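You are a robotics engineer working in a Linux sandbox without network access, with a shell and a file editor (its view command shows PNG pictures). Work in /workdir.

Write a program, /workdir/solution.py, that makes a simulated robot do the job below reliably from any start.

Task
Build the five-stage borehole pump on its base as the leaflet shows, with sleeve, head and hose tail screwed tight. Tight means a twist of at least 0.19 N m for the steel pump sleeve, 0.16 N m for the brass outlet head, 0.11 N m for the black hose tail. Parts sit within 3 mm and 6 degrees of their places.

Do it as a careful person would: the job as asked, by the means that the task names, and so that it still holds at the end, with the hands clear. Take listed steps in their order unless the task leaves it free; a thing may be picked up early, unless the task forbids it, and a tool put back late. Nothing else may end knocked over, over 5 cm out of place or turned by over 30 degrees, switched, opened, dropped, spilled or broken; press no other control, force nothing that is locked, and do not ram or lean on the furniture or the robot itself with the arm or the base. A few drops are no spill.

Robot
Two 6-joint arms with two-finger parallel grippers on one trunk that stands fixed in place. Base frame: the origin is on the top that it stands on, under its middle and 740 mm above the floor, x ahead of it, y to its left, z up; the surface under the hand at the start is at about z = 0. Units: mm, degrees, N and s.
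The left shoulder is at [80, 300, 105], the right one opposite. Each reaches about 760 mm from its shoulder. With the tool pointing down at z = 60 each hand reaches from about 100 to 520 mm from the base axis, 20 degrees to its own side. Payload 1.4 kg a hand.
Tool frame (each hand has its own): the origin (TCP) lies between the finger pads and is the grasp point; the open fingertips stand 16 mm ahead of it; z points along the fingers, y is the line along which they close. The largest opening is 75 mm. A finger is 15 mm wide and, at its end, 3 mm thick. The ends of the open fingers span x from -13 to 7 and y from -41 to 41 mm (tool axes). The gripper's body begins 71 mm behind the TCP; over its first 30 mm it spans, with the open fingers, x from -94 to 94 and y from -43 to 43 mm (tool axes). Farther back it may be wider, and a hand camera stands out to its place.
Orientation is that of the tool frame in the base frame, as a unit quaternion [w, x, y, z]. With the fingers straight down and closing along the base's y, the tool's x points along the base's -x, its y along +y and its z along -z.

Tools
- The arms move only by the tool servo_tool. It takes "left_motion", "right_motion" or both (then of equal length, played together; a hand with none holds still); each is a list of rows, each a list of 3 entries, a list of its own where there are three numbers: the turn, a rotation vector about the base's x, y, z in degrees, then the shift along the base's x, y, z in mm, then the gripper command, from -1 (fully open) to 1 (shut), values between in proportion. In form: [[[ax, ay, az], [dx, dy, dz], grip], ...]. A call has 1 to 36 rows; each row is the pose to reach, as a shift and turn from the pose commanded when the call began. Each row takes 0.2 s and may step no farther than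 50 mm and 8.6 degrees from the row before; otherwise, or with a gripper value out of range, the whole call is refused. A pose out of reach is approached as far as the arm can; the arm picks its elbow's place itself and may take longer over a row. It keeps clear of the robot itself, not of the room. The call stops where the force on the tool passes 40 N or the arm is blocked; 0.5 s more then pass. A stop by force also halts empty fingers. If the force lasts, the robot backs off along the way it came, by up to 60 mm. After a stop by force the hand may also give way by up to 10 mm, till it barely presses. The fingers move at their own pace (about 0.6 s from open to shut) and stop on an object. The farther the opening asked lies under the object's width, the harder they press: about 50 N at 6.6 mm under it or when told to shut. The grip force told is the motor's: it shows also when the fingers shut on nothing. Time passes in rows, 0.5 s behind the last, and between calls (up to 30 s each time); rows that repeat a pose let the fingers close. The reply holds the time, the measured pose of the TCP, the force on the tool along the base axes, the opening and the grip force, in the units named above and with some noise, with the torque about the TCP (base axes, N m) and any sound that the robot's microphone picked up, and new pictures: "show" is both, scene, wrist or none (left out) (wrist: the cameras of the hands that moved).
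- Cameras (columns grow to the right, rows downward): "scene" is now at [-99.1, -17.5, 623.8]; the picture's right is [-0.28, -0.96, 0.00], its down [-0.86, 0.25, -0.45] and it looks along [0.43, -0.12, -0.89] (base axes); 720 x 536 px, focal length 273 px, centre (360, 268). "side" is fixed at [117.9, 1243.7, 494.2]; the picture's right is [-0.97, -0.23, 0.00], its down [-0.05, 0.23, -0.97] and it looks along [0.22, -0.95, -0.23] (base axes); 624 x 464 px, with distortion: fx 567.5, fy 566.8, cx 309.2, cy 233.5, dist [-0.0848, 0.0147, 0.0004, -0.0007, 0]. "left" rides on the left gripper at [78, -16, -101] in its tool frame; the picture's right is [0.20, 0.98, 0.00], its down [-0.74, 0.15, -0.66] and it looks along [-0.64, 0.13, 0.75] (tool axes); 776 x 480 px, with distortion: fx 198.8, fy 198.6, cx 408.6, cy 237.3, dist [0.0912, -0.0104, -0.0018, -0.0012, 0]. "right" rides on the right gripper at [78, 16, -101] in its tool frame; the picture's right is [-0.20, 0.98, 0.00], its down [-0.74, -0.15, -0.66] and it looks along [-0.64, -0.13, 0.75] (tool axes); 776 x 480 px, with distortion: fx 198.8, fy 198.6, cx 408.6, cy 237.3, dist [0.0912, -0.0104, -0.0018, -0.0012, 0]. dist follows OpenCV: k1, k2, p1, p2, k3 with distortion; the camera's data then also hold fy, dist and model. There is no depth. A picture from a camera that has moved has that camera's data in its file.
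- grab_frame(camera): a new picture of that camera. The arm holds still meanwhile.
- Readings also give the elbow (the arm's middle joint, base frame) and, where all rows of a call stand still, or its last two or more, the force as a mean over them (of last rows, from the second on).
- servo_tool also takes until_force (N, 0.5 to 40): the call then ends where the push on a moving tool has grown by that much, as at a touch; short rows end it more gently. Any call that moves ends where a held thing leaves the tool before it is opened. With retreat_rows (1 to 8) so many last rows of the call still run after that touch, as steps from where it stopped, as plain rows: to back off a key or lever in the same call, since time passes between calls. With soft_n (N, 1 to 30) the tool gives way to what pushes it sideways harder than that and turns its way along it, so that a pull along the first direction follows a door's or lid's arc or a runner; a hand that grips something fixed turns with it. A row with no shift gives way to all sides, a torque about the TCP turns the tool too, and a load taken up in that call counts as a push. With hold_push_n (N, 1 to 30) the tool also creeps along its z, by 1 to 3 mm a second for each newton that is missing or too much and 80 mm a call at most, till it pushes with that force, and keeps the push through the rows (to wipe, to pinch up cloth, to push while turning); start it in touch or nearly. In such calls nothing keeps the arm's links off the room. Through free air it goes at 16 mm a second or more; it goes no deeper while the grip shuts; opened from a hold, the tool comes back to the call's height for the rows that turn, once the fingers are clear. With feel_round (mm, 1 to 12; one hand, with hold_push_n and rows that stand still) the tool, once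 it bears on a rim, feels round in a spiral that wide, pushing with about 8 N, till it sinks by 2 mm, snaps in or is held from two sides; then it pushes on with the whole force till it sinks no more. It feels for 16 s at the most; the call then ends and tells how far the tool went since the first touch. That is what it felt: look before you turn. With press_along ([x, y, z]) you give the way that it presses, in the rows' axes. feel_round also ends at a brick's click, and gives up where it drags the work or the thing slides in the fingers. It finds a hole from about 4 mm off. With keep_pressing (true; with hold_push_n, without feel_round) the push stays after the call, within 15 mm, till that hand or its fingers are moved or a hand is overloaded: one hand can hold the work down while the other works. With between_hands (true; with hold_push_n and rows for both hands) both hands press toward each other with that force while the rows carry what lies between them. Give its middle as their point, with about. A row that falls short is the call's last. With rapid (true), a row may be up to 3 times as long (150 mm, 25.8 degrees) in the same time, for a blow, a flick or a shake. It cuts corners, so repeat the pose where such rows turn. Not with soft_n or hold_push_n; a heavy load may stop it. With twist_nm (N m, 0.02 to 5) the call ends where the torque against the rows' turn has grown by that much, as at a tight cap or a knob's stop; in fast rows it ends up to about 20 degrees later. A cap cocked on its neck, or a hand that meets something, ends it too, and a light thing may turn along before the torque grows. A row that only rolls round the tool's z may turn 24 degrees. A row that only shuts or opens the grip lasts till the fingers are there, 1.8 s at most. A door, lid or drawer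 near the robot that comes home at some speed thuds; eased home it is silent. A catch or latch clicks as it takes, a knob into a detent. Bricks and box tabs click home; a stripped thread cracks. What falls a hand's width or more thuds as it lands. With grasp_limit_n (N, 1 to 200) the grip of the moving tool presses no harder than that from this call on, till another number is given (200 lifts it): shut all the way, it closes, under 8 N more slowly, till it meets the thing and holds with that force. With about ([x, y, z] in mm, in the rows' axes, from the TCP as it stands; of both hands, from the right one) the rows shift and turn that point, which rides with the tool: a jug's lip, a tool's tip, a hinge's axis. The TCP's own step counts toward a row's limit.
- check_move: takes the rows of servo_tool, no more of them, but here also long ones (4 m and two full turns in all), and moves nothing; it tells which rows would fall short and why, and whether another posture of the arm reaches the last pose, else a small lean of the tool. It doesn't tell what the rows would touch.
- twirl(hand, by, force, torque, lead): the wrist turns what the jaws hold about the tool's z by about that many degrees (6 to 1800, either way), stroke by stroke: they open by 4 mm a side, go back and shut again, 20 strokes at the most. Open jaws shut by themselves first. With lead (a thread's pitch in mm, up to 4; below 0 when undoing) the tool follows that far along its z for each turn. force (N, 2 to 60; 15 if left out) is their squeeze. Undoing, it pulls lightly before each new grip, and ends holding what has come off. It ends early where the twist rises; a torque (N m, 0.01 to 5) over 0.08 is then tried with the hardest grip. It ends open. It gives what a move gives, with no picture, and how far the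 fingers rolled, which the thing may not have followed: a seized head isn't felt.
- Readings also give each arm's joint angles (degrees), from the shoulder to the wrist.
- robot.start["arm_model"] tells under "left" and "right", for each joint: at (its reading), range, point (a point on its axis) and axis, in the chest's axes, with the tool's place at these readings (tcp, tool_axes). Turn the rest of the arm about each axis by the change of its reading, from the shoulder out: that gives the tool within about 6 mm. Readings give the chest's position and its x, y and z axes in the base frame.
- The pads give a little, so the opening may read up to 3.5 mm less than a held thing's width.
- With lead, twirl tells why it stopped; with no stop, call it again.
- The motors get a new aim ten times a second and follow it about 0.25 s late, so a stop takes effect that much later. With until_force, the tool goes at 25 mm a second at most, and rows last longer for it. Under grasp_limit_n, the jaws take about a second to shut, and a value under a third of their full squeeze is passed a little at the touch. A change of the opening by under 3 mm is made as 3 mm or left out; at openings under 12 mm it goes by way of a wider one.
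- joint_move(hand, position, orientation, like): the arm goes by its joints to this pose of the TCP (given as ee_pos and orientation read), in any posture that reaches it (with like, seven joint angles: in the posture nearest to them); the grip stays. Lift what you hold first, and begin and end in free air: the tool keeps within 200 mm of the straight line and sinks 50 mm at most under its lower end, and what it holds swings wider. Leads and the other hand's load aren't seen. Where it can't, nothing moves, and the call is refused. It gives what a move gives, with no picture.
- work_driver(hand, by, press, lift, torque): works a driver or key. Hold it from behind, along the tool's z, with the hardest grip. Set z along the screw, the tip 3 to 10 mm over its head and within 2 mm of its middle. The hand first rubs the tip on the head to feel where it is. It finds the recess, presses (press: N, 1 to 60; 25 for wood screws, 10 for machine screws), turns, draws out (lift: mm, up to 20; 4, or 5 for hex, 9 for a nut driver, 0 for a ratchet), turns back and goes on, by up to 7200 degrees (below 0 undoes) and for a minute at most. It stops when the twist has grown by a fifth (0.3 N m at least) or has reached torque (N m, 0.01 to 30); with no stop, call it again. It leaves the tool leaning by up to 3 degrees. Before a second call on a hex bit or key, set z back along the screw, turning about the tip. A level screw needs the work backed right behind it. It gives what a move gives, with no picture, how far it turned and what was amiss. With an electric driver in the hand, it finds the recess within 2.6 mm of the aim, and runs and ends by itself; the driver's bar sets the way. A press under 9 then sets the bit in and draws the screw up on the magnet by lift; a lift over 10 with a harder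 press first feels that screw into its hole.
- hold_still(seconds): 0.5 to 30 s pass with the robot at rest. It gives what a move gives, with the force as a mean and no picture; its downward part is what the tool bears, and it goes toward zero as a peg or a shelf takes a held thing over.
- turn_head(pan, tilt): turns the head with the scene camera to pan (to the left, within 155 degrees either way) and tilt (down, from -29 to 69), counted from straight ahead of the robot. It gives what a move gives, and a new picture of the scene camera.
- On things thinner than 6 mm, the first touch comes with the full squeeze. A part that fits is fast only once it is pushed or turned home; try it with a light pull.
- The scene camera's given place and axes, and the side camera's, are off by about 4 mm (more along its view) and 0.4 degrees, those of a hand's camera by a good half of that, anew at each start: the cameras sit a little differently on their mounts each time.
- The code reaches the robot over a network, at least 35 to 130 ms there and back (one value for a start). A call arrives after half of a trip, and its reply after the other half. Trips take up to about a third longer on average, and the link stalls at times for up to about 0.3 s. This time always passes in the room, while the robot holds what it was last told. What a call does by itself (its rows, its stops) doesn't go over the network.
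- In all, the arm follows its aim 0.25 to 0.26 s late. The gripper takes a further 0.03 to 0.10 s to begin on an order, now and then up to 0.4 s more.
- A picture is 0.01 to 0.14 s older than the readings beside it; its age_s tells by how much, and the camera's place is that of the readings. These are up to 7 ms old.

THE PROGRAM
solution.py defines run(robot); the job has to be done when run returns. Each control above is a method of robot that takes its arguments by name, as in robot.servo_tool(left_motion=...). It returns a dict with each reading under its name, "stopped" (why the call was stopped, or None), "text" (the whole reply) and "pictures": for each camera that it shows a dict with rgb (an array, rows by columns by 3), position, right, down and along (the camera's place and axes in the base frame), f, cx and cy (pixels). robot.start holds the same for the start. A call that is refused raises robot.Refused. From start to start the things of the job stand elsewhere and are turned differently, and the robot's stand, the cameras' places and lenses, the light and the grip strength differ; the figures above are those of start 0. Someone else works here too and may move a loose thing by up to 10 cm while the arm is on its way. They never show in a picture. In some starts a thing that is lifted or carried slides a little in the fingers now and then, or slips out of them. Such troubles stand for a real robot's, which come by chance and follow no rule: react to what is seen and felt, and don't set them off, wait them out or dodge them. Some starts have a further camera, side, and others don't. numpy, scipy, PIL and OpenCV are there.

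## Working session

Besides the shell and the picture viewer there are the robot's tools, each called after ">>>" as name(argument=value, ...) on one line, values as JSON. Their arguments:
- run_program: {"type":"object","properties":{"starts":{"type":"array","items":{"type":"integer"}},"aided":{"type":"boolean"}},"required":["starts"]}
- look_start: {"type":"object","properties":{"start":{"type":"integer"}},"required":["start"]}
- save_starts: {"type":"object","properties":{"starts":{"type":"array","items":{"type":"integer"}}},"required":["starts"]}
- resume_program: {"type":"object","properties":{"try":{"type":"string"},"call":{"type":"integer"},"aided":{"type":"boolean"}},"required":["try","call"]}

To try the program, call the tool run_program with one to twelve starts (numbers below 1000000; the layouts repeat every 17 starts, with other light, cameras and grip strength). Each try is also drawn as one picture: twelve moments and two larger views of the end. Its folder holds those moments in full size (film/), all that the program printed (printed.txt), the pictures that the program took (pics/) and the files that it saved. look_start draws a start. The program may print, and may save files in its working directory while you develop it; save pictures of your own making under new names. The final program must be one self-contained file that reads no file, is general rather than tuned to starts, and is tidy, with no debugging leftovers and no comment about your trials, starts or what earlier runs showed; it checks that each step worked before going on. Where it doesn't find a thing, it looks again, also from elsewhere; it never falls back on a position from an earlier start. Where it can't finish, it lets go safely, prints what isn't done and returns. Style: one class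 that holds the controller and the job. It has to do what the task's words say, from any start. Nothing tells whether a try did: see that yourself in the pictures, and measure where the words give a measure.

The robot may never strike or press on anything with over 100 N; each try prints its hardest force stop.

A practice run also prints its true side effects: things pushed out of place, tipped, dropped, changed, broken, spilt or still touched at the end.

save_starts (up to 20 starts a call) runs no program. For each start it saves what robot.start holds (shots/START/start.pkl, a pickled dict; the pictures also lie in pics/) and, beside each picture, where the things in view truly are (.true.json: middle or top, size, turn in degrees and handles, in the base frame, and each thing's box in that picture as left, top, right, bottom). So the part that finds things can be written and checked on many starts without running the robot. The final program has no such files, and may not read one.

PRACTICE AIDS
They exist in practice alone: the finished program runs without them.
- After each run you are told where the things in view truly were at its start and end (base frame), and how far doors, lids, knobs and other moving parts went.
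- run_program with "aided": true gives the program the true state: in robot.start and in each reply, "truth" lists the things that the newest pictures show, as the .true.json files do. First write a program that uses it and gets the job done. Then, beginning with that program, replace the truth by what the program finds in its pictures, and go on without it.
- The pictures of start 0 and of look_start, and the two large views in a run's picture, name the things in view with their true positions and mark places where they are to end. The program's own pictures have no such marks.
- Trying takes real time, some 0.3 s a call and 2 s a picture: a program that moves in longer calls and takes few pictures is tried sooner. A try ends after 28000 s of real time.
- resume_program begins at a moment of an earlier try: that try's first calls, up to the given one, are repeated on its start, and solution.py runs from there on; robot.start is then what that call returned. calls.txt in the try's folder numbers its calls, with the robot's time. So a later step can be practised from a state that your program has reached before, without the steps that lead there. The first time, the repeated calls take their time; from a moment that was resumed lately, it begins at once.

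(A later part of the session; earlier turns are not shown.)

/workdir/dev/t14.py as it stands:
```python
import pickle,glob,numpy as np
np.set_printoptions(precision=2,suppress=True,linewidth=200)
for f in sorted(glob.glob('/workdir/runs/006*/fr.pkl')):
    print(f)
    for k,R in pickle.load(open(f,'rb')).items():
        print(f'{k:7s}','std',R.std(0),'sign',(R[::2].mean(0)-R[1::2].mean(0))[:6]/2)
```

>>> run_program(starts=[2,19], aided=true)

```text
start 2: the program crashed; ended at 28 s after 11 calls; force stops 0; side effects: none; picture: runs/006_start2/film.png
truly, at the start (base frame, mm): strainer ring middle [576.0, 360.0, 15.0], turned 161.0 degrees; orange stage impeller middle [291.0, 51.0, 9.0], turned 86.0 degrees; grey diffuser middle [133.0, -34.0, 10.0], turned 129.0 degrees; orange stage impeller middle [239.0, 161.0, 9.0], turned -136.0 degrees; grey diffuser middle [220.0, 22.0, 10.0], turned 4.0 degrees; orange stage impeller middle [447.0, 434.0, 9.0], turned -129.0 degrees; grey diffuser middle [269.0, -322.0, 10.0], turned -27.0 degrees; orange stage impeller middle [165.0, 228.0, 9.0], turned -177.0 degrees; grey diffuser middle [401.0, -176.0, 10.0], turned -44.0 degrees; orange stage impeller middle [355.0, 341.0, 9.0], turned 2.0 degrees; grey diffuser middle [467.0, -441.0, 10.0], turned -140.0 degrees; white bearing spider middle [438.0, 235.0, 6.0], turned -152.0 degrees; red check valve middle [345.0, -99.0, 13.0], turned 158.0 degrees; steel pump sleeve middle [456.0, 92.0, 30.0], turned 29.0 degrees; brass outlet head middle [498.0, -126.0, 19.0], turned -112.0 degrees; black hose tail middle [492.0, -233.0, 23.0], turned -129.0 degrees
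truly, at the end (base frame, mm): strainer ring middle [576.0, 360.0, 15.0], turned 161.0 degrees; orange stage impeller middle [291.0, 51.0, 9.0], turned 86.0 degrees; grey diffuser middle [133.0, -34.0, 10.0], turned 129.0 degrees; orange stage impeller middle [239.0, 161.0, 9.0], turned -136.0 degrees; grey diffuser middle [220.0, 22.0, 10.0], turned 4.0 degrees; orange stage impeller middle [447.0, 434.0, 9.0], turned -129.0 degrees; grey diffuser middle [269.0, -322.0, 10.0], turned -27.0 degrees; orange stage impeller middle [165.0, 228.0, 9.0], turned -177.0 degrees; grey diffuser middle [401.0, -176.0, 10.0], turned -44.0 degrees; orange stage impeller middle [355.0, 341.0, 9.0], turned 2.0 degrees; grey diffuser middle [467.0, -441.0, 10.0], turned -140.0 degrees; white bearing spider middle [438.0, 235.0, 6.0], turned -152.0 degrees; red check valve middle [345.0, -99.0, 13.0], turned 158.0 degrees; steel pump sleeve middle [456.0, 92.0, 30.0], turned 29.0 degrees; brass outlet head middle [498.0, -126.0, 19.0], turned -112.0 degrees; black hose tail middle [492.0, -233.0, 23.0], turned -129.0 degrees
Traceback (most recent call last):
  File "solution.py", line 47, in run
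    R.append(jm([q0+off,q0+off,q0+off*.5]+[q0+d*f*s*(-1)**rep for f,s in zip(amp,sg)]+[q0]))
             ~~^^^^^^^^^^^^^^^^^^^^^^^^^^^^^^^^^^^^^^^^^^^^^^^^^^^^^^^^^^^^^^^^^^^^^^^^^^^^
  File "solution.py", line 38, in jm
    b.call('servo_tool',left_motion=rows);cur[0]=qs[-1].copy()
    ~~~~~~^^^^^^^^^^^^^^^^^^^^^^^^^^^^^^^
  File "solution.py", line 13, in call
    s.o=getattr(s.r,n)(**k);s.log.append((n,k,s.o));return s.o
        ~~~~~~~~~~~~~~^^^^^
Refused: row 5 steps farther than a row can; nothing moved

start 19: the program crashed; ended at 27 s after 11 calls; force stops 0; side effects: none; picture: runs/006_start19/film.png
truly, at the start (base frame, mm): strainer ring middle [576.0, 360.0, 15.0], turned 161.0 degrees; orange stage impeller middle [291.0, 51.0, 9.0], turned 86.0 degrees; grey diffuser middle [133.0, -34.0, 10.0], turned 129.0 degrees; orange stage impeller middle [239.0, 161.0, 9.0], turned -136.0 degrees; grey diffuser middle [220.0, 22.0, 10.0], turned 4.0 degrees; orange stage impeller middle [447.0, 434.0, 9.0], turned -129.0 degrees; grey diffuser middle [269.0, -322.0, 10.0], turned -27.0 degrees; orange stage impeller middle [165.0, 228.0, 9.0], turned -177.0 degrees; grey diffuser middle [401.0, -176.0, 10.0], turned -44.0 degrees; orange stage impeller middle [355.0, 341.0, 9.0], turned 2.0 degrees; grey diffuser middle [467.0, -441.0, 10.0], turned -140.0 degrees; white bearing spider middle [438.0, 235.0, 6.0], turned -152.0 degrees; red check valve middle [345.0, -99.0, 13.0], turned 158.0 degrees; steel pump sleeve middle [456.0, 92.0, 30.0], turned 29.0 degrees; brass outlet head middle [498.0, -126.0, 19.0], turned -112.0 degrees; black hose tail middle [492.0, -233.0, 23.0], turned -129.0 degrees
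truly, at the end (base frame, mm): strainer ring middle [576.0, 360.0, 15.0], turned 161.0 degrees; orange stage impeller middle [291.0, 51.0, 9.0], turned 86.0 degrees; grey diffuser middle [133.0, -34.0, 10.0], turned 129.0 degrees; orange stage impeller middle [239.0, 161.0, 9.0], turned -136.0 degrees; grey diffuser middle [220.0, 22.0, 10.0], turned 4.0 degrees; orange stage impeller middle [447.0, 434.0, 9.0], turned -129.0 degrees; grey diffuser middle [269.0, -322.0, 10.0], turned -27.0 degrees; orange stage impeller middle [165.0, 228.0, 9.0], turned -177.0 degrees; grey diffuser middle [401.0, -176.0, 10.0], turned -44.0 degrees; orange stage impeller middle [355.0, 341.0, 9.0], turned 2.0 degrees; grey diffuser middle [467.0, -441.0, 10.0], turned -140.0 degrees; white bearing spider middle [438.0, 235.0, 6.0], turned -152.0 degrees; red check valve middle [345.0, -99.0, 13.0], turned 158.0 degrees; steel pump sleeve middle [456.0, 92.0, 30.0], turned 29.0 degrees; brass outlet head middle [498.0, -126.0, 19.0], turned -112.0 degrees; black hose tail middle [492.0, -233.0, 23.0], turned -129.0 degrees
Traceback (most recent call last):
  File "solution.py", line 47, in run
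    R.append(jm([q0+off,q0+off,q0+off*.5]+[q0+d*f*s*(-1)**rep for f,s in zip(amp,sg)]+[q0]))
             ~~^^^^^^^^^^^^^^^^^^^^^^^^^^^^^^^^^^^^^^^^^^^^^^^^^^^^^^^^^^^^^^^^^^^^^^^^^^^^
  File "solution.py", line 38, in jm
    b.call('servo_tool',left_motion=rows);cur[0]=qs[-1].copy()
    ~~~~~~^^^^^^^^^^^^^^^^^^^^^^^^^^^^^^^
  File "solution.py", line 13, in call
    s.o=getattr(s.r,n)(**k);s.log.append((n,k,s.o));return s.o
        ~~~~~~~~~~~~~~^^^^^
Refused: row 5 steps farther than a row can; nothing moved
```

```bash
cd /workdir; python3 dev/t14.py
```

```text
(no output)
```

```bash
cd /workdir; ls -la . dev runs; wc -l dev/*.py
```

```text
.:
total 40
drwxr-xr-x  7 agent agent 4096 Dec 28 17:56 .
drwxr-xr-x 22 root  root  4096 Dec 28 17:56 ..
drwxr-xr-x  3 agent agent 4096 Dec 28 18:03 dev
-rw-r--r--  1 agent agent  867 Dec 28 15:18 dump.py
drwxr-xr-x  2 agent agent 4096 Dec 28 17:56 pics
drwxr-xr-x 11 agent agent 4096 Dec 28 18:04 runs
drwxr-xr-x 19 agent agent 4096 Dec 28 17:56 shots
-rw-r--r--  1 agent agent 2968 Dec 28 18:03 solution.py
drwxr-xr-x  3 agent agent 4096 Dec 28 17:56 start0

dev:
total 128
drwxr-xr-x 3 agent agent  4096 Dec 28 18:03 .
drwxr-xr-x 7 agent agent  4096 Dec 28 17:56 ..
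drwxr-xr-x 2 agent agent  4096 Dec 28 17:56 __pycache__
-rw-r--r-- 1 agent agent  1505 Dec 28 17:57 ba.py
-rw-r--r-- 1 agent agent  1365 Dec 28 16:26 dbg.py
-rw-r--r-- 1 agent agent  1456 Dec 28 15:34 e1.py
-rw-r--r-- 1 agent agent  1853 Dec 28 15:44 e2.py
-rw-r--r-- 1 agent agent  1477 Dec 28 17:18 e3.py
-rw-r--r-- 1 agent agent  1352 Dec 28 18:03 e4.py
-rw-r--r-- 1 agent agent  1535 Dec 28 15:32 kin.py
-rw-r--r-- 1 agent agent  1616 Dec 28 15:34 lib0.py
-rw-r--r-- 1 agent agent   851 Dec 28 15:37 mont.py
-rw-r--r-- 1 agent agent   944 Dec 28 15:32 t1.py
-rw-r--r-- 1 agent agent  1328 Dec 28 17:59 t10.py
-rw-r--r-- 1 agent agent  1105 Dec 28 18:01 t11.py
-rw-r--r-- 1 agent agent  2005 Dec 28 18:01 t12.py
-rw-r--r-- 1 agent agent  2019 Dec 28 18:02 t13.py
-rw-r--r-- 1 agent agent   298 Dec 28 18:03 t14.py
-rw-r--r-- 1 agent agent   436 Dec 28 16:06 t2.py
-rw-r--r-- 1 agent agent  1541 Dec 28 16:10 t3.py
-rw-r--r-- 1 agent agent   791 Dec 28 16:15 t4.py
-rw-r--r-- 1 agent agent  1273 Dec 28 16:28 t5.py
-rw-r--r-- 1 agent agent  1191 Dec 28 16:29 t6.py
-rw-r--r-- 1 agent agent   414 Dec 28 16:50 t7.py
-rw-r--r-- 1 agent agent   480 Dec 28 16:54 t8.py
-rw-r--r-- 1 agent agent  1719 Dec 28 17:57 t9.py
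-rw-r--r-- 1 agent agent 20812 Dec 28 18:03 vis.py

runs:
total 44
drwxr-xr-x 11 agent agent 4096 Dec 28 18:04 .
drwxr-xr-x  7 agent agent 4096 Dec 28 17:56 ..
drwxr-xr-x  3 agent agent 4096 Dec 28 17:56 002_start4
drwxr-xr-x  2 agent agent 4096 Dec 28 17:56 003_start2
drwxr-xr-x  2 agent agent 4096 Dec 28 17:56 004_start2
drwxr-xr-x  2 agent agent 4096 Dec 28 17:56 005_start0
drwxr-xr-x  2 agent agent 4096 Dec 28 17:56 005_start10
drwxr-xr-x  2 agent agent 4096 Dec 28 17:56 005_start15
drwxr-xr-x  2 agent agent 4096 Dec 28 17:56 005_start4
drwxr-xr-x  4 agent agent 4096 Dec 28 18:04 006_start19
drwxr-xr-x  4 agent agent 4096 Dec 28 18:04 006_start2
   25 dev/ba.py
   22 dev/dbg.py
   29 dev/e1.py
   35 dev/e2.py
   29 dev/e3.py
   23 dev/e4.py
   30 dev/kin.py
   26 dev/lib0.py
   15 dev/mont.py
   18 dev/t1.py
   22 dev/t10.py
   21 dev/t11.py
   30 dev/t12.py
   38 dev/t13.py
    6 dev/t14.py
    8 dev/t2.py
   26 dev/t3.py
   15 dev/t4.py
   22 dev/t5.py
   18 dev/t6.py
   10 dev/t7.py
   11 dev/t8.py
   25 dev/t9.py
  375 dev/vis.py
  879 total
```

```bash
cd /workdir; cat dev/vis.py
```

```text
import cv2
import numpy as np
from functools import lru_cache
from types import SimpleNamespace
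from scipy.spatial.transform import Rotation

UP = np.array([0.0, 0.0, 1.0])

def unit(v):
    return v / np.maximum(np.linalg.norm(v, axis=-1, keepdims=True), 1e-9)

def rot(degrees):
    return cv2.Rodrigues(np.radians(np.asarray(degrees, float)))[0]

def rotvec(matrix):
    return np.degrees(Rotation.from_matrix(matrix[:3, :3]).as_rotvec())

def pose(place=(0, 0, 0), axes=np.eye(3)):
    frame = np.eye(4)
    frame[:3, :3], frame[:3, 3] = axes, place
    return frame

inv = np.linalg.inv

def apply(frame, points):
    return np.asarray(points) @ frame[:3, :3].T + frame[:3, 3]

def nudged(frame, step):
    return pose(frame[:3, 3] + step[:3], rot(step[3:]) @ frame[:3, :3])

def make_view(picture):
    axes = np.array([picture["right"], picture["down"], picture["along"]], float).T
    rgb = np.asarray(picture["rgb"], np.float32)
    dist = picture.get("dist")
    return SimpleNamespace(rgb=rgb, frame=pose(picture["position"], Rotation.from_matrix(axes).as_matrix()),
        focal=np.array([picture["f"], picture.get("fy", picture["f"])]), centre=np.array([picture["cx"], picture["cy"]]) + OFF,
        dist=np.zeros(5) if dist is None else np.array(dist, float), hidden=np.zeros(rgb.shape[:2], np.uint8))
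OFF = 0.0

def project(view, points):
    local = (np.asarray(points, float) - view.frame[:3, 3]) @ view.frame[:3, :3]
    depth = np.maximum(local[..., 2], 1.0)
    x, y = local[..., 0] / depth, local[..., 1] / depth
    k1, k2, p1, p2, k3 = view.dist
    r2 = np.minimum(x * x + y * y, 6.0)
    gain = 1 + r2 * (k1 + r2 * (k2 + r2 * k3))
    skew = np.clip(2 * (p1 * y + p2 * x), -.05, .05)
    return np.stack([x * (gain + skew) + p2 * r2, y * (gain + skew) + p1 * r2], -1) * view.focal + view.centre

def rays(view, pixels):
    matrix = np.array([[view.focal[0], 0, view.centre[0]], [0, view.focal[1], view.centre[1]], [0, 0, 1]])
    flat = cv2.undistortPointsIter(np.asarray(pixels, float).reshape(-1, 1, 2), matrix, view.dist, None, None, (cv2.TERM_CRITERIA_COUNT, 20, 0))[:, 0]
    return (np.c_[flat, np.ones(len(flat))] @ view.frame[:3, :3].T).reshape(np.shape(pixels)[:-1] + (3,))

def on_level(view, pixels, height):
    ray = rays(view, pixels)
    return view.frame[:3, 3] + ray * (height - view.frame[2, 3]) / np.minimum(ray[..., 2:], -1e-3)

def sample(image, pixels):
    flat = np.asarray(pixels, np.float32).reshape(len(pixels), -1, 2)
    values = cv2.remap(image, flat, None, cv2.INTER_CUBIC, borderMode=cv2.BORDER_REPLICATE)
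    return values.reshape(np.shape(pixels)[:-1] + image.shape[2:])

# (radius, height, is the corner a visible edge)
PROFILES = {
    "impeller": ((5.6, 0, 0), (21, 0, 1), (21, 8, 1), (11, 8, 0), (8, 8, 0), (8, 19, 1), (5.6, 19, 0)),
    "diffuser": ((25, 0, 0), (27, 0, 1), (27, 18, 1), (26, 19, 0), (24.5, 19, 1), (24.5, 17, 0), (11, 17, 0), (11, 19, 0), (9, 19, 1), (9, 12, 1), (25, 12, 0)),
    "spider": ((22, 0, 1), (27, 0, 1), (27, 11, 1), (26, 12, 0), (22, 12, 1)),
    "strainer": ((28.3, 0, 1), (30, 0, 1), (30, 30, 1), (28.3, 30, 1)),
    "sleeve": ((28, 0, 1), (30, 0, 1), (30, 127, 1), (28, 127, 1)),
    "head": ((8, 0, 0), (27.5, 0, 1), (27.5, 8, 0), (30, 8, 1), (30, 18, 1), (20, 28, 1), (16, 28, 0), (16, 38, 1), (14, 38, 1), (14, 28, 0), (8, 28, 0)),
    "valve": ((0, 0, 0), (13, 0, 1), (13, 4, 1), (5, 6, 0), (5, 26, 1), (0, 26, 0)),
    "tail": ((16, 0, 0), (20.5, 0, 1), (20.5, 13, 1), (11, 17, 0), (11, 38, 0), (9.5, 46, 1), (7, 46, 1), (7, 10, 0), (16, 10, 0)),
}

@lru_cache(None)
def solid(profile):
    corners = np.array(profile)[:, :2]
    grid = np.zeros((int(corners[:, 1].max() * 10) + 41, int(corners[:, 0].max() * 10) + 21), np.uint8)
    cv2.fillPoly(grid, [np.round(corners * 10 + [0, 20]).astype(np.int32)], 1)
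    return cv2.erode(grid, np.ones((5, 5), np.uint8))

def covered(profile, points, eye):
    """Which of the points the turned body hides from the eye, all in the body's frame."""
    grid = solid(profile)
    ray = unit(eye - points)
    half = np.array([grid.shape[1], grid.shape[1], grid.shape[0] / 2]) / 10
    slabs = (np.array([-half, half])[:, None] + UP * (half[2] - 2) - points) / np.where(abs(ray) < 1e-6, 1e-6, ray)
    near, far = np.maximum(slabs.min(0).max(1), 0), np.minimum(slabs.max(0).min(1), np.linalg.norm(eye - points, axis=1))
    steps = (near[:, None] + (far - near)[:, None] * np.linspace(0, 1, 80) ** 1.3).astype(np.float32)
    x, y, z = (10 * points.T).astype(np.float32)[..., None] + steps * (10 * ray.T).astype(np.float32)[..., None]
    return cv2.remap(grid, np.sqrt(x * x + y * y), z + 20, cv2.INTER_NEAREST).any(1) & (far > near)

def outline(profile, eye, spacing, ids=False):
    """Points and tangents of a turned body's rims and silhouette, as seen from the eye."""
    points, tangents, tags = [], [], []
    bearing, away = np.arctan2(eye[1], eye[0]), np.hypot(eye[0], eye[1])
    for k, ((r, z, shows), (r2, z2, _)) in enumerate(zip(profile, profile[1:] + profile[:1])):
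        if shows:
            turn = bearing + np.linspace(0, 2 * np.pi, max(8, int(2 * np.pi * r / spacing)), endpoint=False)
            points.append(np.c_[r * np.cos(turn), r * np.sin(turn), 0 * turn + z])
            tangents.append(np.c_[-np.sin(turn), np.cos(turn), 0 * turn])
            tags.append(0 * turn + k)
        if z2 - z > 2.5 and r > 0:
            grazing = (r + (r2 - r) * (eye[2] - z) / (z2 - z)) / max(away, 1e-6)
            count = max(1, int(np.hypot(r2 - r, z2 - z) / spacing))
            share = (np.arange(count)[:, None] + 0.5) / count
            for side in (-1, 1) if abs(grazing) < 1 else ():
                turn = bearing + side * np.arccos(grazing)
                out = np.array([np.cos(turn), np.sin(turn), 0])
                run = out * (r2 - r) + UP * (z2 - z)
                points.append(out * r + UP * z + share * run)
                tangents.append(unit(run) + 0 * share)
                tags.append(k + share[:, 0])
    points, tangents = np.vstack(points), np.vstack(tangents)
    seen = ~covered(profile, points, eye)
    if ids:
        return points[seen], tangents[seen], np.concatenate(tags)[seen]
    return points[seen], tangents[seen]

def in_picture(view, points, tangents):
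    pixels = project(view, points)
    along = unit(project(view, points + 0.05 * tangents) - pixels)
    height, width = view.hidden.shape
    cell = np.clip(np.round(pixels).astype(int), 0, [width - 1, height - 1])
    usable = (pixels > 4).all(1) & (pixels < [width - 5, height - 5]).all(1) & (view.hidden[cell[:, 1], cell[:, 0]] == 0)
    return pixels, along[:, ::-1] * [1, -1], usable

def nearest_edges(view, pixels, normals, reach):
    """How far along each normal the best colour edge lies, and how clear it is (0 to 1)."""
    offsets = np.arange(-np.ceil(reach) - 1, np.ceil(reach) + 1.1, 0.5)
    along = normals[:, ::-1] * [1, -1]
    spots = pixels[:, None, None] + offsets[:, None, None] * normals[:, None, None] + np.array([-1, 0, 1])[:, None] * along[:, None, None]
    colours = sample(view.rgb, spots).mean(2)
    change = colours[:, 2:] - colours[:, :-2]
    grey = change.mean(2, keepdims=True)
    slope = np.sqrt(grey[..., 0] ** 2 + 2 * ((change - grey) ** 2).sum(2))
    left, mid, right = slope[:, :-2], slope[:, 1:-1], slope[:, 2:]
    place = offsets[2:-2] + 0.25 * np.clip((right - left) / np.maximum(2 * mid - left - right, 1e-6), -1, 1)
    clear = mid ** 2 / (mid ** 2 + 8.0 ** 2) * ((mid >= left) & (mid > right))
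    best = np.argmax(clear * mid ** 0.3 * np.exp(-(place / reach) ** 2), 1)
    rows = np.arange(len(pixels))
    return place[rows, best], clear[rows, best]

def fit(view, edges, frame, slack, reaches=(2.5, 2, 1.5, 1.5), prior=None):
    """Moves a body's frame till its edges lie on the picture's. slack: how far it may be off, per axis (mm, degrees)."""
    prior = frame if prior is None else prior
    stiff = np.diag(1 / np.array(slack, float) ** 2)
    for k, reach in enumerate(reaches):
        if k % 2 == 0:
            model = edges(view, frame)
        points = apply(frame, model[0])
        pixels, normals, usable = in_picture(view, points, model[1] @ frame[:3, :3].T)
        if usable.sum() < 10:
            return SimpleNamespace(frame=frame, score=0.0, weight=stiff, loose=np.eye(6))
        points, pixels, normals = points[usable], pixels[usable], normals[usable]
        gap, clear = nearest_edges(view, pixels, normals, reach)
        pull = ((project(view, points + 0.01 * np.eye(3)[:, None]) - pixels) * normals).sum(2).T / 0.01
        slopes = np.c_[pull, np.radians(np.cross(points - frame[:3, 3], pull))]
        drift = np.r_[frame[:3, 3] - prior[:3, 3], rotvec(frame @ inv(prior))]
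        step = np.zeros(6)
        for width in (1.0, 0.7, 0.5, 0.5):
            trust = 2 * clear / (1 + ((gap - slopes @ step) / (width * reach)) ** 2) ** 2
            weight = slopes.T @ (trust[:, None] * slopes) + stiff
            step = np.linalg.solve(weight, slopes.T @ (trust * gap) - stiff @ drift)
        frame = nudged(frame, step)
    score = np.sum(clear * np.exp(-((gap - slopes @ step) / 0.8) ** 2)) / max(len(gap), 0.3 * len(usable))
    return SimpleNamespace(frame=frame, score=score, weight=weight, loose=np.linalg.cholesky(inv(slopes.T @ slopes / len(gap) + 2 * stiff)))

def refit(view, edges, found, slack, prior, tries):
    """Fits again from starts a few pixels off, since parallel edges can trap a fit."""
    chance = np.random.default_rng(0)
    for _ in range(tries):
        other = fit(view, edges, nudged(found.frame, found.loose @ chance.normal(size=6) * chance.uniform(0.5, 1.3)), slack, (4, 3, 2, 1.5, 1.5), prior)
        found = max(found, other, key=lambda result: result.score)
    return found

def part_edges(kind, ids=False):
    def edges(view, frame):
        eye = apply(inv(frame), view.frame[:3, 3])
        return outline(PROFILES[kind], eye, 2 * np.linalg.norm(eye) / view.focal[0], ids)
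    return edges

def tones(view):
    """Brightness, redness and yellowness of each pixel, as log ratios to the bench's wood."""
    if not hasattr(view, "tones"):
        log = np.log(view.rgb + 8)
        raw = np.dstack([log.mean(2), log[..., 0] - log[..., 1], log[..., 1] - log[..., 2]])
        bench = np.mgrid[100:600:10, -560:500:10, 0:1].reshape(3, -1).T
        pixels, _, usable = in_picture(view, bench, UP)
        seen = sample(raw, pixels[usable]) if usable.sum() > 50 else raw[::9, ::9].reshape(-1, 3)
        wood = np.array([4.8, 0.19, 0.2])
        for band in (0.09, 0.06, 0.04):
            like = (abs(seen - wood)[:, 1:] < band).all(1)
            wood = np.median(seen[like], 0) if like.sum() > 10 else wood
        view.tones = raw - wood.astype(np.float32)
    return view.tones

COLOURS = {
    "impeller": ((-2, 0.27, 0.3), (1, 0.8, 2.2)),
    "diffuser": ((-0.8, -0.25, -0.29), (0.25, -0.13, -0.17)),
    "spider": ((0.2, -0.2, -0.2), (1, -0.07, -0.06)),
    "strainer": ((-1.0, -0.15, -0.18), (0.4, -0.03, -0.05)),
    "sleeve": ((-0.7, -0.19, -0.21), (0.9, -0.04, -0.05)),
    "head": ((-1.1, -0.1, 0.2), (0.8, 0.22, 1.2)),
    "valve": ((-1.2, 0.55, -0.12), (0.3, 1.4, 0.25)),
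    "tail": ((-1.8, -0.2, -0.25), (-0.55, -0.04, -0.08)),
    "wood": ((-0.6, -0.04, -0.04), (0.35, 0.04, 0.04)),
}

def coloured(view, kind):
    low, high = np.array(COLOURS[kind], np.float32)
    beyond = np.maximum(np.maximum(low - tones(view), tones(view) - high), 0) / np.array([0.1, 0.02, 0.02], np.float32)
    return np.exp(-(beyond ** 2).sum(2))

def edge_field(view):
    """Thin edges of the picture, each with its direction coded in four channels."""
    if not hasattr(view, "field"):
        image = cv2.GaussianBlur(tones(view) * np.array([1, 1.5, 1.5], np.float32), (0, 0), 0.6)
        dx, dy = (cv2.Scharr(image, -1, *order, scale=1 / 32) for order in ((1, 0), (0, 1)))
        double = (dx * dx - dy * dy).sum(2) + 2j * (dx * dy).sum(2)
        power = abs(double) + 1e-9
        rows, columns = np.indices(power.shape, np.float32)
        across = np.sqrt(double / power).astype(np.complex64)
        beside = np.maximum(*(cv2.remap(power, columns + s * across.real, rows + s * across.imag, cv2.INTER_LINEAR) for s in (-1, 1)))
        strength = power / (power + 0.035 ** 2) * np.minimum(power / (beside + 1e-9), 1) ** 2 * (view.hidden == 0)
        view.field = cv2.GaussianBlur(direction_code(double / power) * strength[..., None], (0, 0), 0.6)
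    return view.field

def direction_code(double):
    return np.stack([double.real, double.imag, (double ** 2).real, (double ** 2).imag], -1).astype(np.float32) / 2 ** 0.5

def cut(image, corner, size):
    """A window of the image, black where it overhangs."""
    return cv2.warpAffine(image, np.array([[1.0, 0, -corner[0]], [0, 1, -corner[1]]]), tuple(map(int, size)), flags=cv2.INTER_NEAREST)

def match_map(view, edges, frame, reach):
    """How well the body's edges match for each shift in the picture, up to reach pixels."""
    points, tangents = edges(view, frame)[:2]
    pixels, normals, usable = in_picture(view, apply(frame, points), tangents @ frame[:3, :3].T)
    if usable.sum() < 8:
        return np.zeros((2 * reach + 1, 2 * reach + 1), np.float32)
    cells = np.round(pixels[usable]).astype(int)
    corner, size = cells.min(0), np.ptp(cells, axis=0) + 1
    stencil = np.zeros((size[1], size[0], 4), np.float32)
    np.add.at(stencil, tuple((cells - corner).T[::-1]), direction_code((normals[usable] @ [1, 1j]) ** 2))
    return cv2.matchTemplate(cut(edge_field(view), corner - reach, size + 2 * reach), stencil, cv2.TM_CCORR) / max(usable.sum(), 0.6 * len(usable))

def shifted(view, frame, shift, anchor):
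    """The frame, moved across the line of sight so that its anchor shifts by these pixels."""
    spot = apply(frame, anchor)
    sight = spot - view.frame[:3, 3]
    return pose(unit(rays(view, project(view, spot) + shift)) * np.linalg.norm(sight) - sight) @ frame

def find(view, edges, frame, slack, anchor=(0, 0, 0), variants=(np.zeros(6),), keep=3, tries=4):
    """Searches round the given frame for a body, then fits the best few matches."""
    sight = apply(frame, anchor) - view.frame[:3, 3]
    far, spread = np.linalg.norm(sight), 2.5 * max(slack[:3])
    reach = int(spread / far * view.focal[0] * 1.2) + 2
    depths = 0 if slack[2] < 1 else min(int(spread / far / 0.025), 5)
    trials = []
    for variant in variants:
        for depth in np.arange(-depths, depths + 1) * 0.025 * far:
            trial = pose(unit(sight) * depth) @ nudged(frame, variant)
            _, score, _, place = cv2.minMaxLoc(match_map(view, edges, trial, reach))
            trial = shifted(view, trial, np.array(place) - reach, anchor)
            if slack[2] < 1:
                ray = apply(trial, anchor) - view.frame[:3, 3]
                trial = pose(ray * (frame[2, 3] - trial[2, 3]) / ray[2]) @ trial
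            trials.append((score, trial))
    trials.sort(key=lambda trial: -trial[0])
    best = max((fit(view, edges, trial, slack, prior=frame) for _, trial in trials[:keep]), key=lambda found: found.score)
    return refit(view, edges, best, slack, frame, tries)

def lines(corners, spacing, closed=False):
    corners = np.array(corners, float)
    ends = np.roll(corners, -1, 0) if closed else corners[1:]
    points, tangents = [], []
    for first, last in zip(corners, ends):
        count = max(1, int(np.linalg.norm(last - first) / spacing))
        share = (np.arange(count)[:, None] + 0.5) / count
        points.append(first + share * (last - first))
        tangents.append(unit(last - first) + 0 * share)
    return np.vstack(points), np.vstack(tangents)

PROFILES["base"] = ((0, 7.6, 0), (40, 7.6, 0), (40, 21.5, 0), (32, 21.6, 1), (32, 30.9, 1), (26, 30.9, 0), (26, 57.7, 0), (26.6, 57.7, 1), (26.6, 68.5, 0), (26.5, 70.4, 1), (5.6, 70.4, 0), (5.6, 163, 0), (3.95, 165, 0), (3.95, 177.3, 1), (0, 177.3, 0))
PLATE = [57.5, 7.5, -52, -44.5, 37.2, 48, 7.05, 8]

def base_edges(view, frame):
    eye = apply(inv(frame), view.frame[:3, 3])
    spacing = 2 * np.linalg.norm(eye - UP * 60) / view.focal[0]
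    half, thick, x0, x1, y1, bolt, washer, high = PLATE
    square = np.array([(1, 1), (-1, 1), (-1, -1), (1, -1)])
    flat = [lines([(x0, y1, thick), (x1, y1, thick), (x1, -y1, thick), (x0, -y1, thick)], spacing, True)]
    for first, last in zip(square, np.roll(square, -1, 0)):
        z = 0 if (first + last) @ eye[:2] / 2 > half else thick
        flat.append(lines([(*first * half, z), (*last * half, z)], spacing))
        turn = np.linspace(0, 2 * np.pi, int(45 / spacing), endpoint=False)
        ring = np.c_[np.cos(turn), np.sin(turn), 0 * turn]
        ring = ring[ring[:, :2] @ unit(eye[:2] - first * bolt) > -0.3]
        flat.append((ring * washer + (*first * bolt, high), np.cross(UP, ring)))
    points, tangents = map(np.vstack, zip(*flat))
    seen = ~covered(PROFILES["base"], points, eye)
    return tuple(map(np.vstack, zip((points[seen], tangents[seen]), outline(PROFILES["base"], eye, spacing))))

def silhouette(view, profile, frame, corner, size):
    mask = np.zeros((size[1], size[0]), np.uint8)
    turn = np.linspace(0, 2 * np.pi, 24, endpoint=False)
    rims = project(view, apply(frame, [np.c_[r * np.cos(turn), r * np.sin(turn), 0 * turn + z] for r, z, _ in profile]))
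    for k in range(len(profile) - 1):
        hull = cv2.convexHull(np.round(np.clip(rims[k:k + 2].reshape(-1, 2) - corner, -9999, 9999)).astype(np.int32))
        cv2.fillConvexPoly(mask, hull, 1)
    return mask

def find_base(view):
    brass = cv2.blur(coloured(view, "head"), (7, 7)) > 0.5
    _, _, stats, middles = cv2.connectedComponentsWithStats(brass.astype(np.uint8))
    best = []
    for middle in middles[1:][stats[1:, 4] > 40]:
        spot = on_level(view, middle, 55)
        if 150 < spot[0] < 560 and abs(spot[1]) < 450:
            best.append(find(view, base_edges, pose(spot * [1, 1, 0]), [12, 12, 0.1, 0.1, 0.1, 10], variants=[(0, 0, 0, 0, 0, yaw) for yaw in range(-20, 21, 5)], keep=2))
    return max(best, key=lambda found: found.score, default=None)

def height(kind):
    return max(z for _, z, _ in PROFILES[kind])

def radius(kind):
    return max(r for r, _, _ in PROFILES[kind])

def middle(kind, frame):
    return apply(frame, UP * height(kind) / 2)

def resting(kind, spot, lie):
    """A part's frame on the bench. lie: "up", "down", or the heading of its axis when on its side."""
    if lie == "up":
        return pose((*spot[:2], 0))
    if lie == "down":
        return pose((*spot[:2], height(kind)), rot([180, 0, 0]))
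    return pose((*spot[:2], radius(kind)), rot([0, 0, lie]) @ rot([0, 90, 0])) @ pose(-UP * height(kind) / 2)

def colour_map(view, kind, colour, frame, reach):
    """How much more of the part's colour lies inside its outline than round it, for each shift."""
    span = int(max(radius(kind), height(kind) / 2) * 2.2 * view.focal[0] / max(apply(inv(view.frame), middle(kind, frame))[2], 60)) + 6
    corner, size = np.round(project(view, middle(kind, frame))).astype(int) - span, np.array([2 * span + 1] * 2)
    inside = silhouette(view, PROFILES[kind], frame, corner, size)
    rim = cv2.dilate(inside, np.ones((9, 9), np.uint8)) - cv2.dilate(inside, np.ones((3, 3), np.uint8))
    stencil = inside / max(inside.sum(), 1) / FILL[kind] - rim / max(rim.sum(), 1)
    return np.minimum(cv2.matchTemplate(cut(colour, corner - reach, size + 2 * reach), stencil.astype(np.float32), cv2.TM_CCORR), 1)

FILL = dict(impeller=0.8, diffuser=0.75, spider=0.45, strainer=0.7, sleeve=0.8, head=0.75, valve=0.7, tail=0.75)

def spot_parts(view, kind, lies, region):
    """Likely places of this kind of part on the bench, best first."""
    colour = coloured(view, kind) * (view.hidden == 0)
    sight = view.frame[2, 3] * 1.25 / view.focal[0]
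    size = int(1.5 * radius(kind) / sight) | 1
    share = cv2.blur(colour, (size, size)) * region
    found = []
    for _ in range(14):
        _, most, _, pixel = cv2.minMaxLoc(share)
        if most < 0.4 * FILL[kind]:
            break
        reach = size + 2
        cv2.circle(share, pixel, size + 1, 0, -1)
        trials = []
        for lie in lies:
            level = middle(kind, resting(kind, (0, 0), lie))[2]
            frame = resting(kind, on_level(view, np.array(pixel, float), level), lie)
            shades = colour_map(view, kind, colour, frame, reach)
            _, score, _, place = cv2.minMaxLoc(shades + 1.5 * match_map(view, part_edges(kind), frame, reach))
            spot = on_level(view, np.array(pixel) + place - reach, level)
            trials.append(SimpleNamespace(kind=kind, frame=resting(kind, spot, lie), lie=lie, score=score, shade=shades[place[::-1]]))
        found.append(max(trials, key=lambda trial: trial.score))
    return sorted(found, key=lambda part: -part.score)
```

```bash
cd /workdir; cat dev/kin.py dev/lib0.py dev/dbg.py dev/mont.py dev/e4.py dev/t14.py
```

```text
import numpy as np, pickle
from scipy.spatial.transform import Rotation as Rot
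def rv(v): return Rot.from_rotvec(np.radians(v)).as_matrix()
class Arm:
    def __init__(s,m,chest):
        k=[i for i in range(7) if np.linalg.norm(m['axis'][i])>.5]
        s.at=np.array(m['at'])[k]; s.lim=np.array(m['range'])[k]
        s.pt=np.array(m['point'])[k]+chest; a=np.array(m['axis'])[k]; s.ax=a/np.linalg.norm(a,axis=1)[:,None]
        s.tcp=np.array(m['tcp'])+chest; s.R=Rot.from_matrix(np.array(m['tool_axes']).T).as_matrix()
    def fk(s,q):
        R=np.eye(3);t=np.zeros(3);P=[];A=[]
        Rs=Rot.from_rotvec(s.ax*np.radians(q-s.at)[:,None]).as_matrix()
        for i in range(6):
            P.append(R@s.pt[i]+t);A.append(R@s.ax[i])
            t=t+R@(s.pt[i]-Rs[i]@s.pt[i]);R=R@Rs[i]
        return R@s.tcp+t,R@s.R,np.array(P),np.array(A)
    def ik(s,p,R,q=None):
        q=s.at.copy() if q is None else q.copy()
        for it in range(40):
            pp,RR,P,A=s.fk(q)
            e=np.r_[p-pp,200*Rot.from_matrix(R@RR.T).as_rotvec()]
            if np.linalg.norm(e)<.05: return q,np.minimum(q-s.lim[:,0],s.lim[:,1]-q).min()
            J=np.vstack([np.cross(A,pp-P).T,200*A.T])
            d=np.degrees(np.linalg.solve(J.T@J+25*np.eye(6),J.T@e))
            q+=d*min(1,25/np.abs(d).max())
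        return q,-999
def tool(az,pitch):
    return rv([0,0,az])@rv([0,-pitch,0])@np.diag([-1.,1,-1])
d=pickle.load(open('/workdir/shots/0/start.pkl','rb'))
arms={h:Arm(d['arm_model'][h],np.array([0,0,105.])) for h in('left','right')}
import numpy as np, pickle, time, cv2
from scipy.spatial.transform import Rotation as Rot
def rv(v): return Rot.from_rotvec(np.radians(v)).as_matrix()
def vr(R): return np.degrees(Rot.from_matrix(R).as_rotvec())
def tool(az,pitch): return rv([0,0,az])@rv([0,-pitch,0])@np.diag([-1.,1,-1])
SH={'left':np.array([60,300.]),'right':np.array([60,-300.])}
def azim(h,p): return np.degrees(np.arctan2(p[1]-SH[h][1],p[0]-SH[h][0]))
np.set_printoptions(precision=1,suppress=True,linewidth=200)
class B:
    def __init__(s,robot):
        s.r=robot;s.o=robot.start;s.g={'left':-1,'right':-1};s.log=[('start',{},s.o)];s.t=time.time()
    def call(s,n,**k):
        s.o=getattr(s.r,n)(**k);s.log.append((n,k,s.o));return s.o
    def pose(s,h): return np.array(s.o[h+'_ee_pos']),Rot.from_quat(np.roll(s.o[h+'_orientation'],-1)).as_matrix()
    def rel(s,h,d,w=(0,0,0),step=30,astep=7,hold=0,**k):
        d=np.array(d,float);w=np.array(w,float)
        n=int(max(1,np.ceil(np.linalg.norm(d)/step),np.ceil(np.linalg.norm(w)/astep)))
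        rows=[[(w*i/n).tolist(),(d*i/n).tolist(),s.g[h]] for i in list(range(1,n+1))+[n]*hold]
        return s.call('servo_tool',**{h+'_motion':rows},**k)
    def go(s,h,p,R,**k):
        pp,RR=s.pose(h);return s.rel(h,np.array(p)-pp,vr(R@RR.T),**k)
    def show(s,h,t=''):
        o=s.o;print(len(s.log)-1,t,o['clock'],o[h+'_ee_pos'],o[h+'_joint angles'],o[h+'_force'],o[h+'_moment'],o[h+'_opening'],o['stopped'] or '')
    def pic(s,c):
        o=s.r.grab_frame(camera=c);s.log.append(('pic',c,o));return o
    def save(s): pickle.dump(s.log,open('log.pkl','wb'));print('real',time.time()-s.t)
import sys,pickle,cv2,numpy as np
import vis as V
from mont import mont
np.set_printoptions(precision=2,suppress=True,linewidth=200)
KIND={'strainer ring':'strainer','orange stage impeller':'impeller','grey diffuser':'diffuser','white bearing spider':'spider','red check valve':'valve','steel pump sleeve':'sleeve','brass outlet head':'head','black hose tail':'tail'}
def zoom(view,centre,span=90,size=500,pts=(),text='',up=V.UP):
    C=view.frame[:3,3];a=V.unit(np.array(centre)-C);r=V.unit(np.cross(a,up));d=np.cross(a,r);D=np.linalg.norm(centre-C)
    g=(np.arange(size)-size/2)*span/size
    P=centre+g[None,:,None]*r+g[:,None,None]*d
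    im=np.clip(V.sample(view.rgb,V.project(view,P)),0,255).astype(np.uint8)[...,::-1].copy()
    for k,p in enumerate(pts):
        q=p-C;z=q@a
        for u,v in zip(q@r/z*D*size/span+size/2,q@d/z*D*size/span+size/2): cv2.circle(im,(int(u*16),int(v*16)),18,[(0,255,0),(255,0,255),(255,255,0)][k%3],-1,cv2.LINE_AA,4)
    cv2.putText(im,text,(3,14),0,.5,(255,255,255),1)
    return im
import json,glob
def truth(s):
    th={}
    for f in glob.glob(f'/workdir/shots/{s}/pics/*.true.json'):
        for t in json.load(open(f))['things']: th[(t['name'],tuple(t['centre']))]=t
    return [(KIND[t['name']],np.array(t['centre']),t) for t in th.values()]
def start(s): return pickle.load(open(f'/workdir/shots/{s}/start.pkl','rb'))
import cv2,sys,numpy as np
def mont(ims,cols,out):
    h=max(i.shape[0] for i in ims);w=max(i.shape[1] for i in ims)
    ims=[cv2.copyMakeBorder(i,0,h-i.shape[0],0,w-i.shape[1],0) for i in ims]
    while len(ims)%cols: ims.append(ims[0]*0)
    cv2.imwrite(out,np.vstack([np.hstack(ims[i:i+cols]) for i in range(0,len(ims),cols)]))
if __name__=='__main__':
    d=sys.argv[1];cols=int(sys.argv[2]);ims=[]
    for a in sys.argv[3:]:
        p=a.split(':');im=cv2.imread(f'{d}/pics/{p[0]}.png')
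        if len(p)>1:
            x0,y0,x1,y1,f=map(float,p[1].split(','));im=cv2.resize(im[int(y0):int(y1),int(x0):int(x1)],None,fx=f,fy=f,interpolation=cv2.INTER_CUBIC)
        if 'left' in a or 'right' in a: im=np.ascontiguousarray(im[::-1,::-1])
        cv2.putText(im,p[0],(3,14),0,.5,(255,0,255),1);ims.append(im)
    mont(ims,cols,'/workdir/pics/a.png')
import sys;sys.path.insert(0,'/workdir/dev')
from kin import Arm
def run(robot):
    b=B(robot);rng=np.random.default_rng(1);np.set_printoptions(precision=2)
    h='left';a=Arm(robot.start['arm_model'][h],np.array([0,0,105.]))
    b.go(h,[398,294,230],tool(0,35));b.go(h,[490,294,190],tool(0,35))
    q0=np.delete(b.o[h+'_joint angles'],2);cur=[q0.copy()];out={}
    def jm(qs):
        p0,R0=a.fk(cur[0])[:2];rows=[]
        for q in qs:
            p,R=a.fk(q)[:2];rows.append([vr(R@R0.T).tolist(),(p-p0).tolist(),-1])
        b.call('servo_tool',left_motion=rows);cur[0]=qs[-1].copy()
        return np.r_[np.delete(b.o[h+'_joint angles'],2)-q0,b.o[h+'_ee_pos']]
    d=np.array([.3,.9,-.8,1.2,-.8,.8])
    pats={'2x8':np.linspace(2.2,1,8),'3x8':np.linspace(3,1,8),'2x14':np.linspace(2.2,1,14),'1.6x10':np.ones(10)*1.6,'2.2c':np.ones(8)*2.2,'3c':np.ones(8)*3,'slow':np.repeat(np.linspace(1.6,.8,6),2)}
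    for nm,amp in pats.items():
        R=[]
        sg=(-1)**np.arange(len(amp)) if nm!='slow' else (-1)**(np.arange(len(amp))//2)
        for rep in range(8):
            off=(rng.choice([-1,1],6) if rep%4==0 else off/abs(off)*(-1 if rep%2==0 else 1))*np.array([1,2,2,3,2,2])
            R.append(jm([q0+off,q0+off,q0+off*.5]+[q0+d*f*s*(-1)**rep for f,s in zip(amp,sg)]+[q0]))
        out[nm]=np.array(R)
    pickle.dump(out,open('fr.pkl','wb'))
import pickle,glob,numpy as np
np.set_printoptions(precision=2,suppress=True,linewidth=200)
for f in sorted(glob.glob('/workdir/runs/006*/fr.pkl')):
    print(f)
    for k,R in pickle.load(open(f,'rb')).items():
        print(f'{k:7s}','std',R.std(0),'sign',(R[::2].mean(0)-R[1::2].mean(0))[:6]/2)
```

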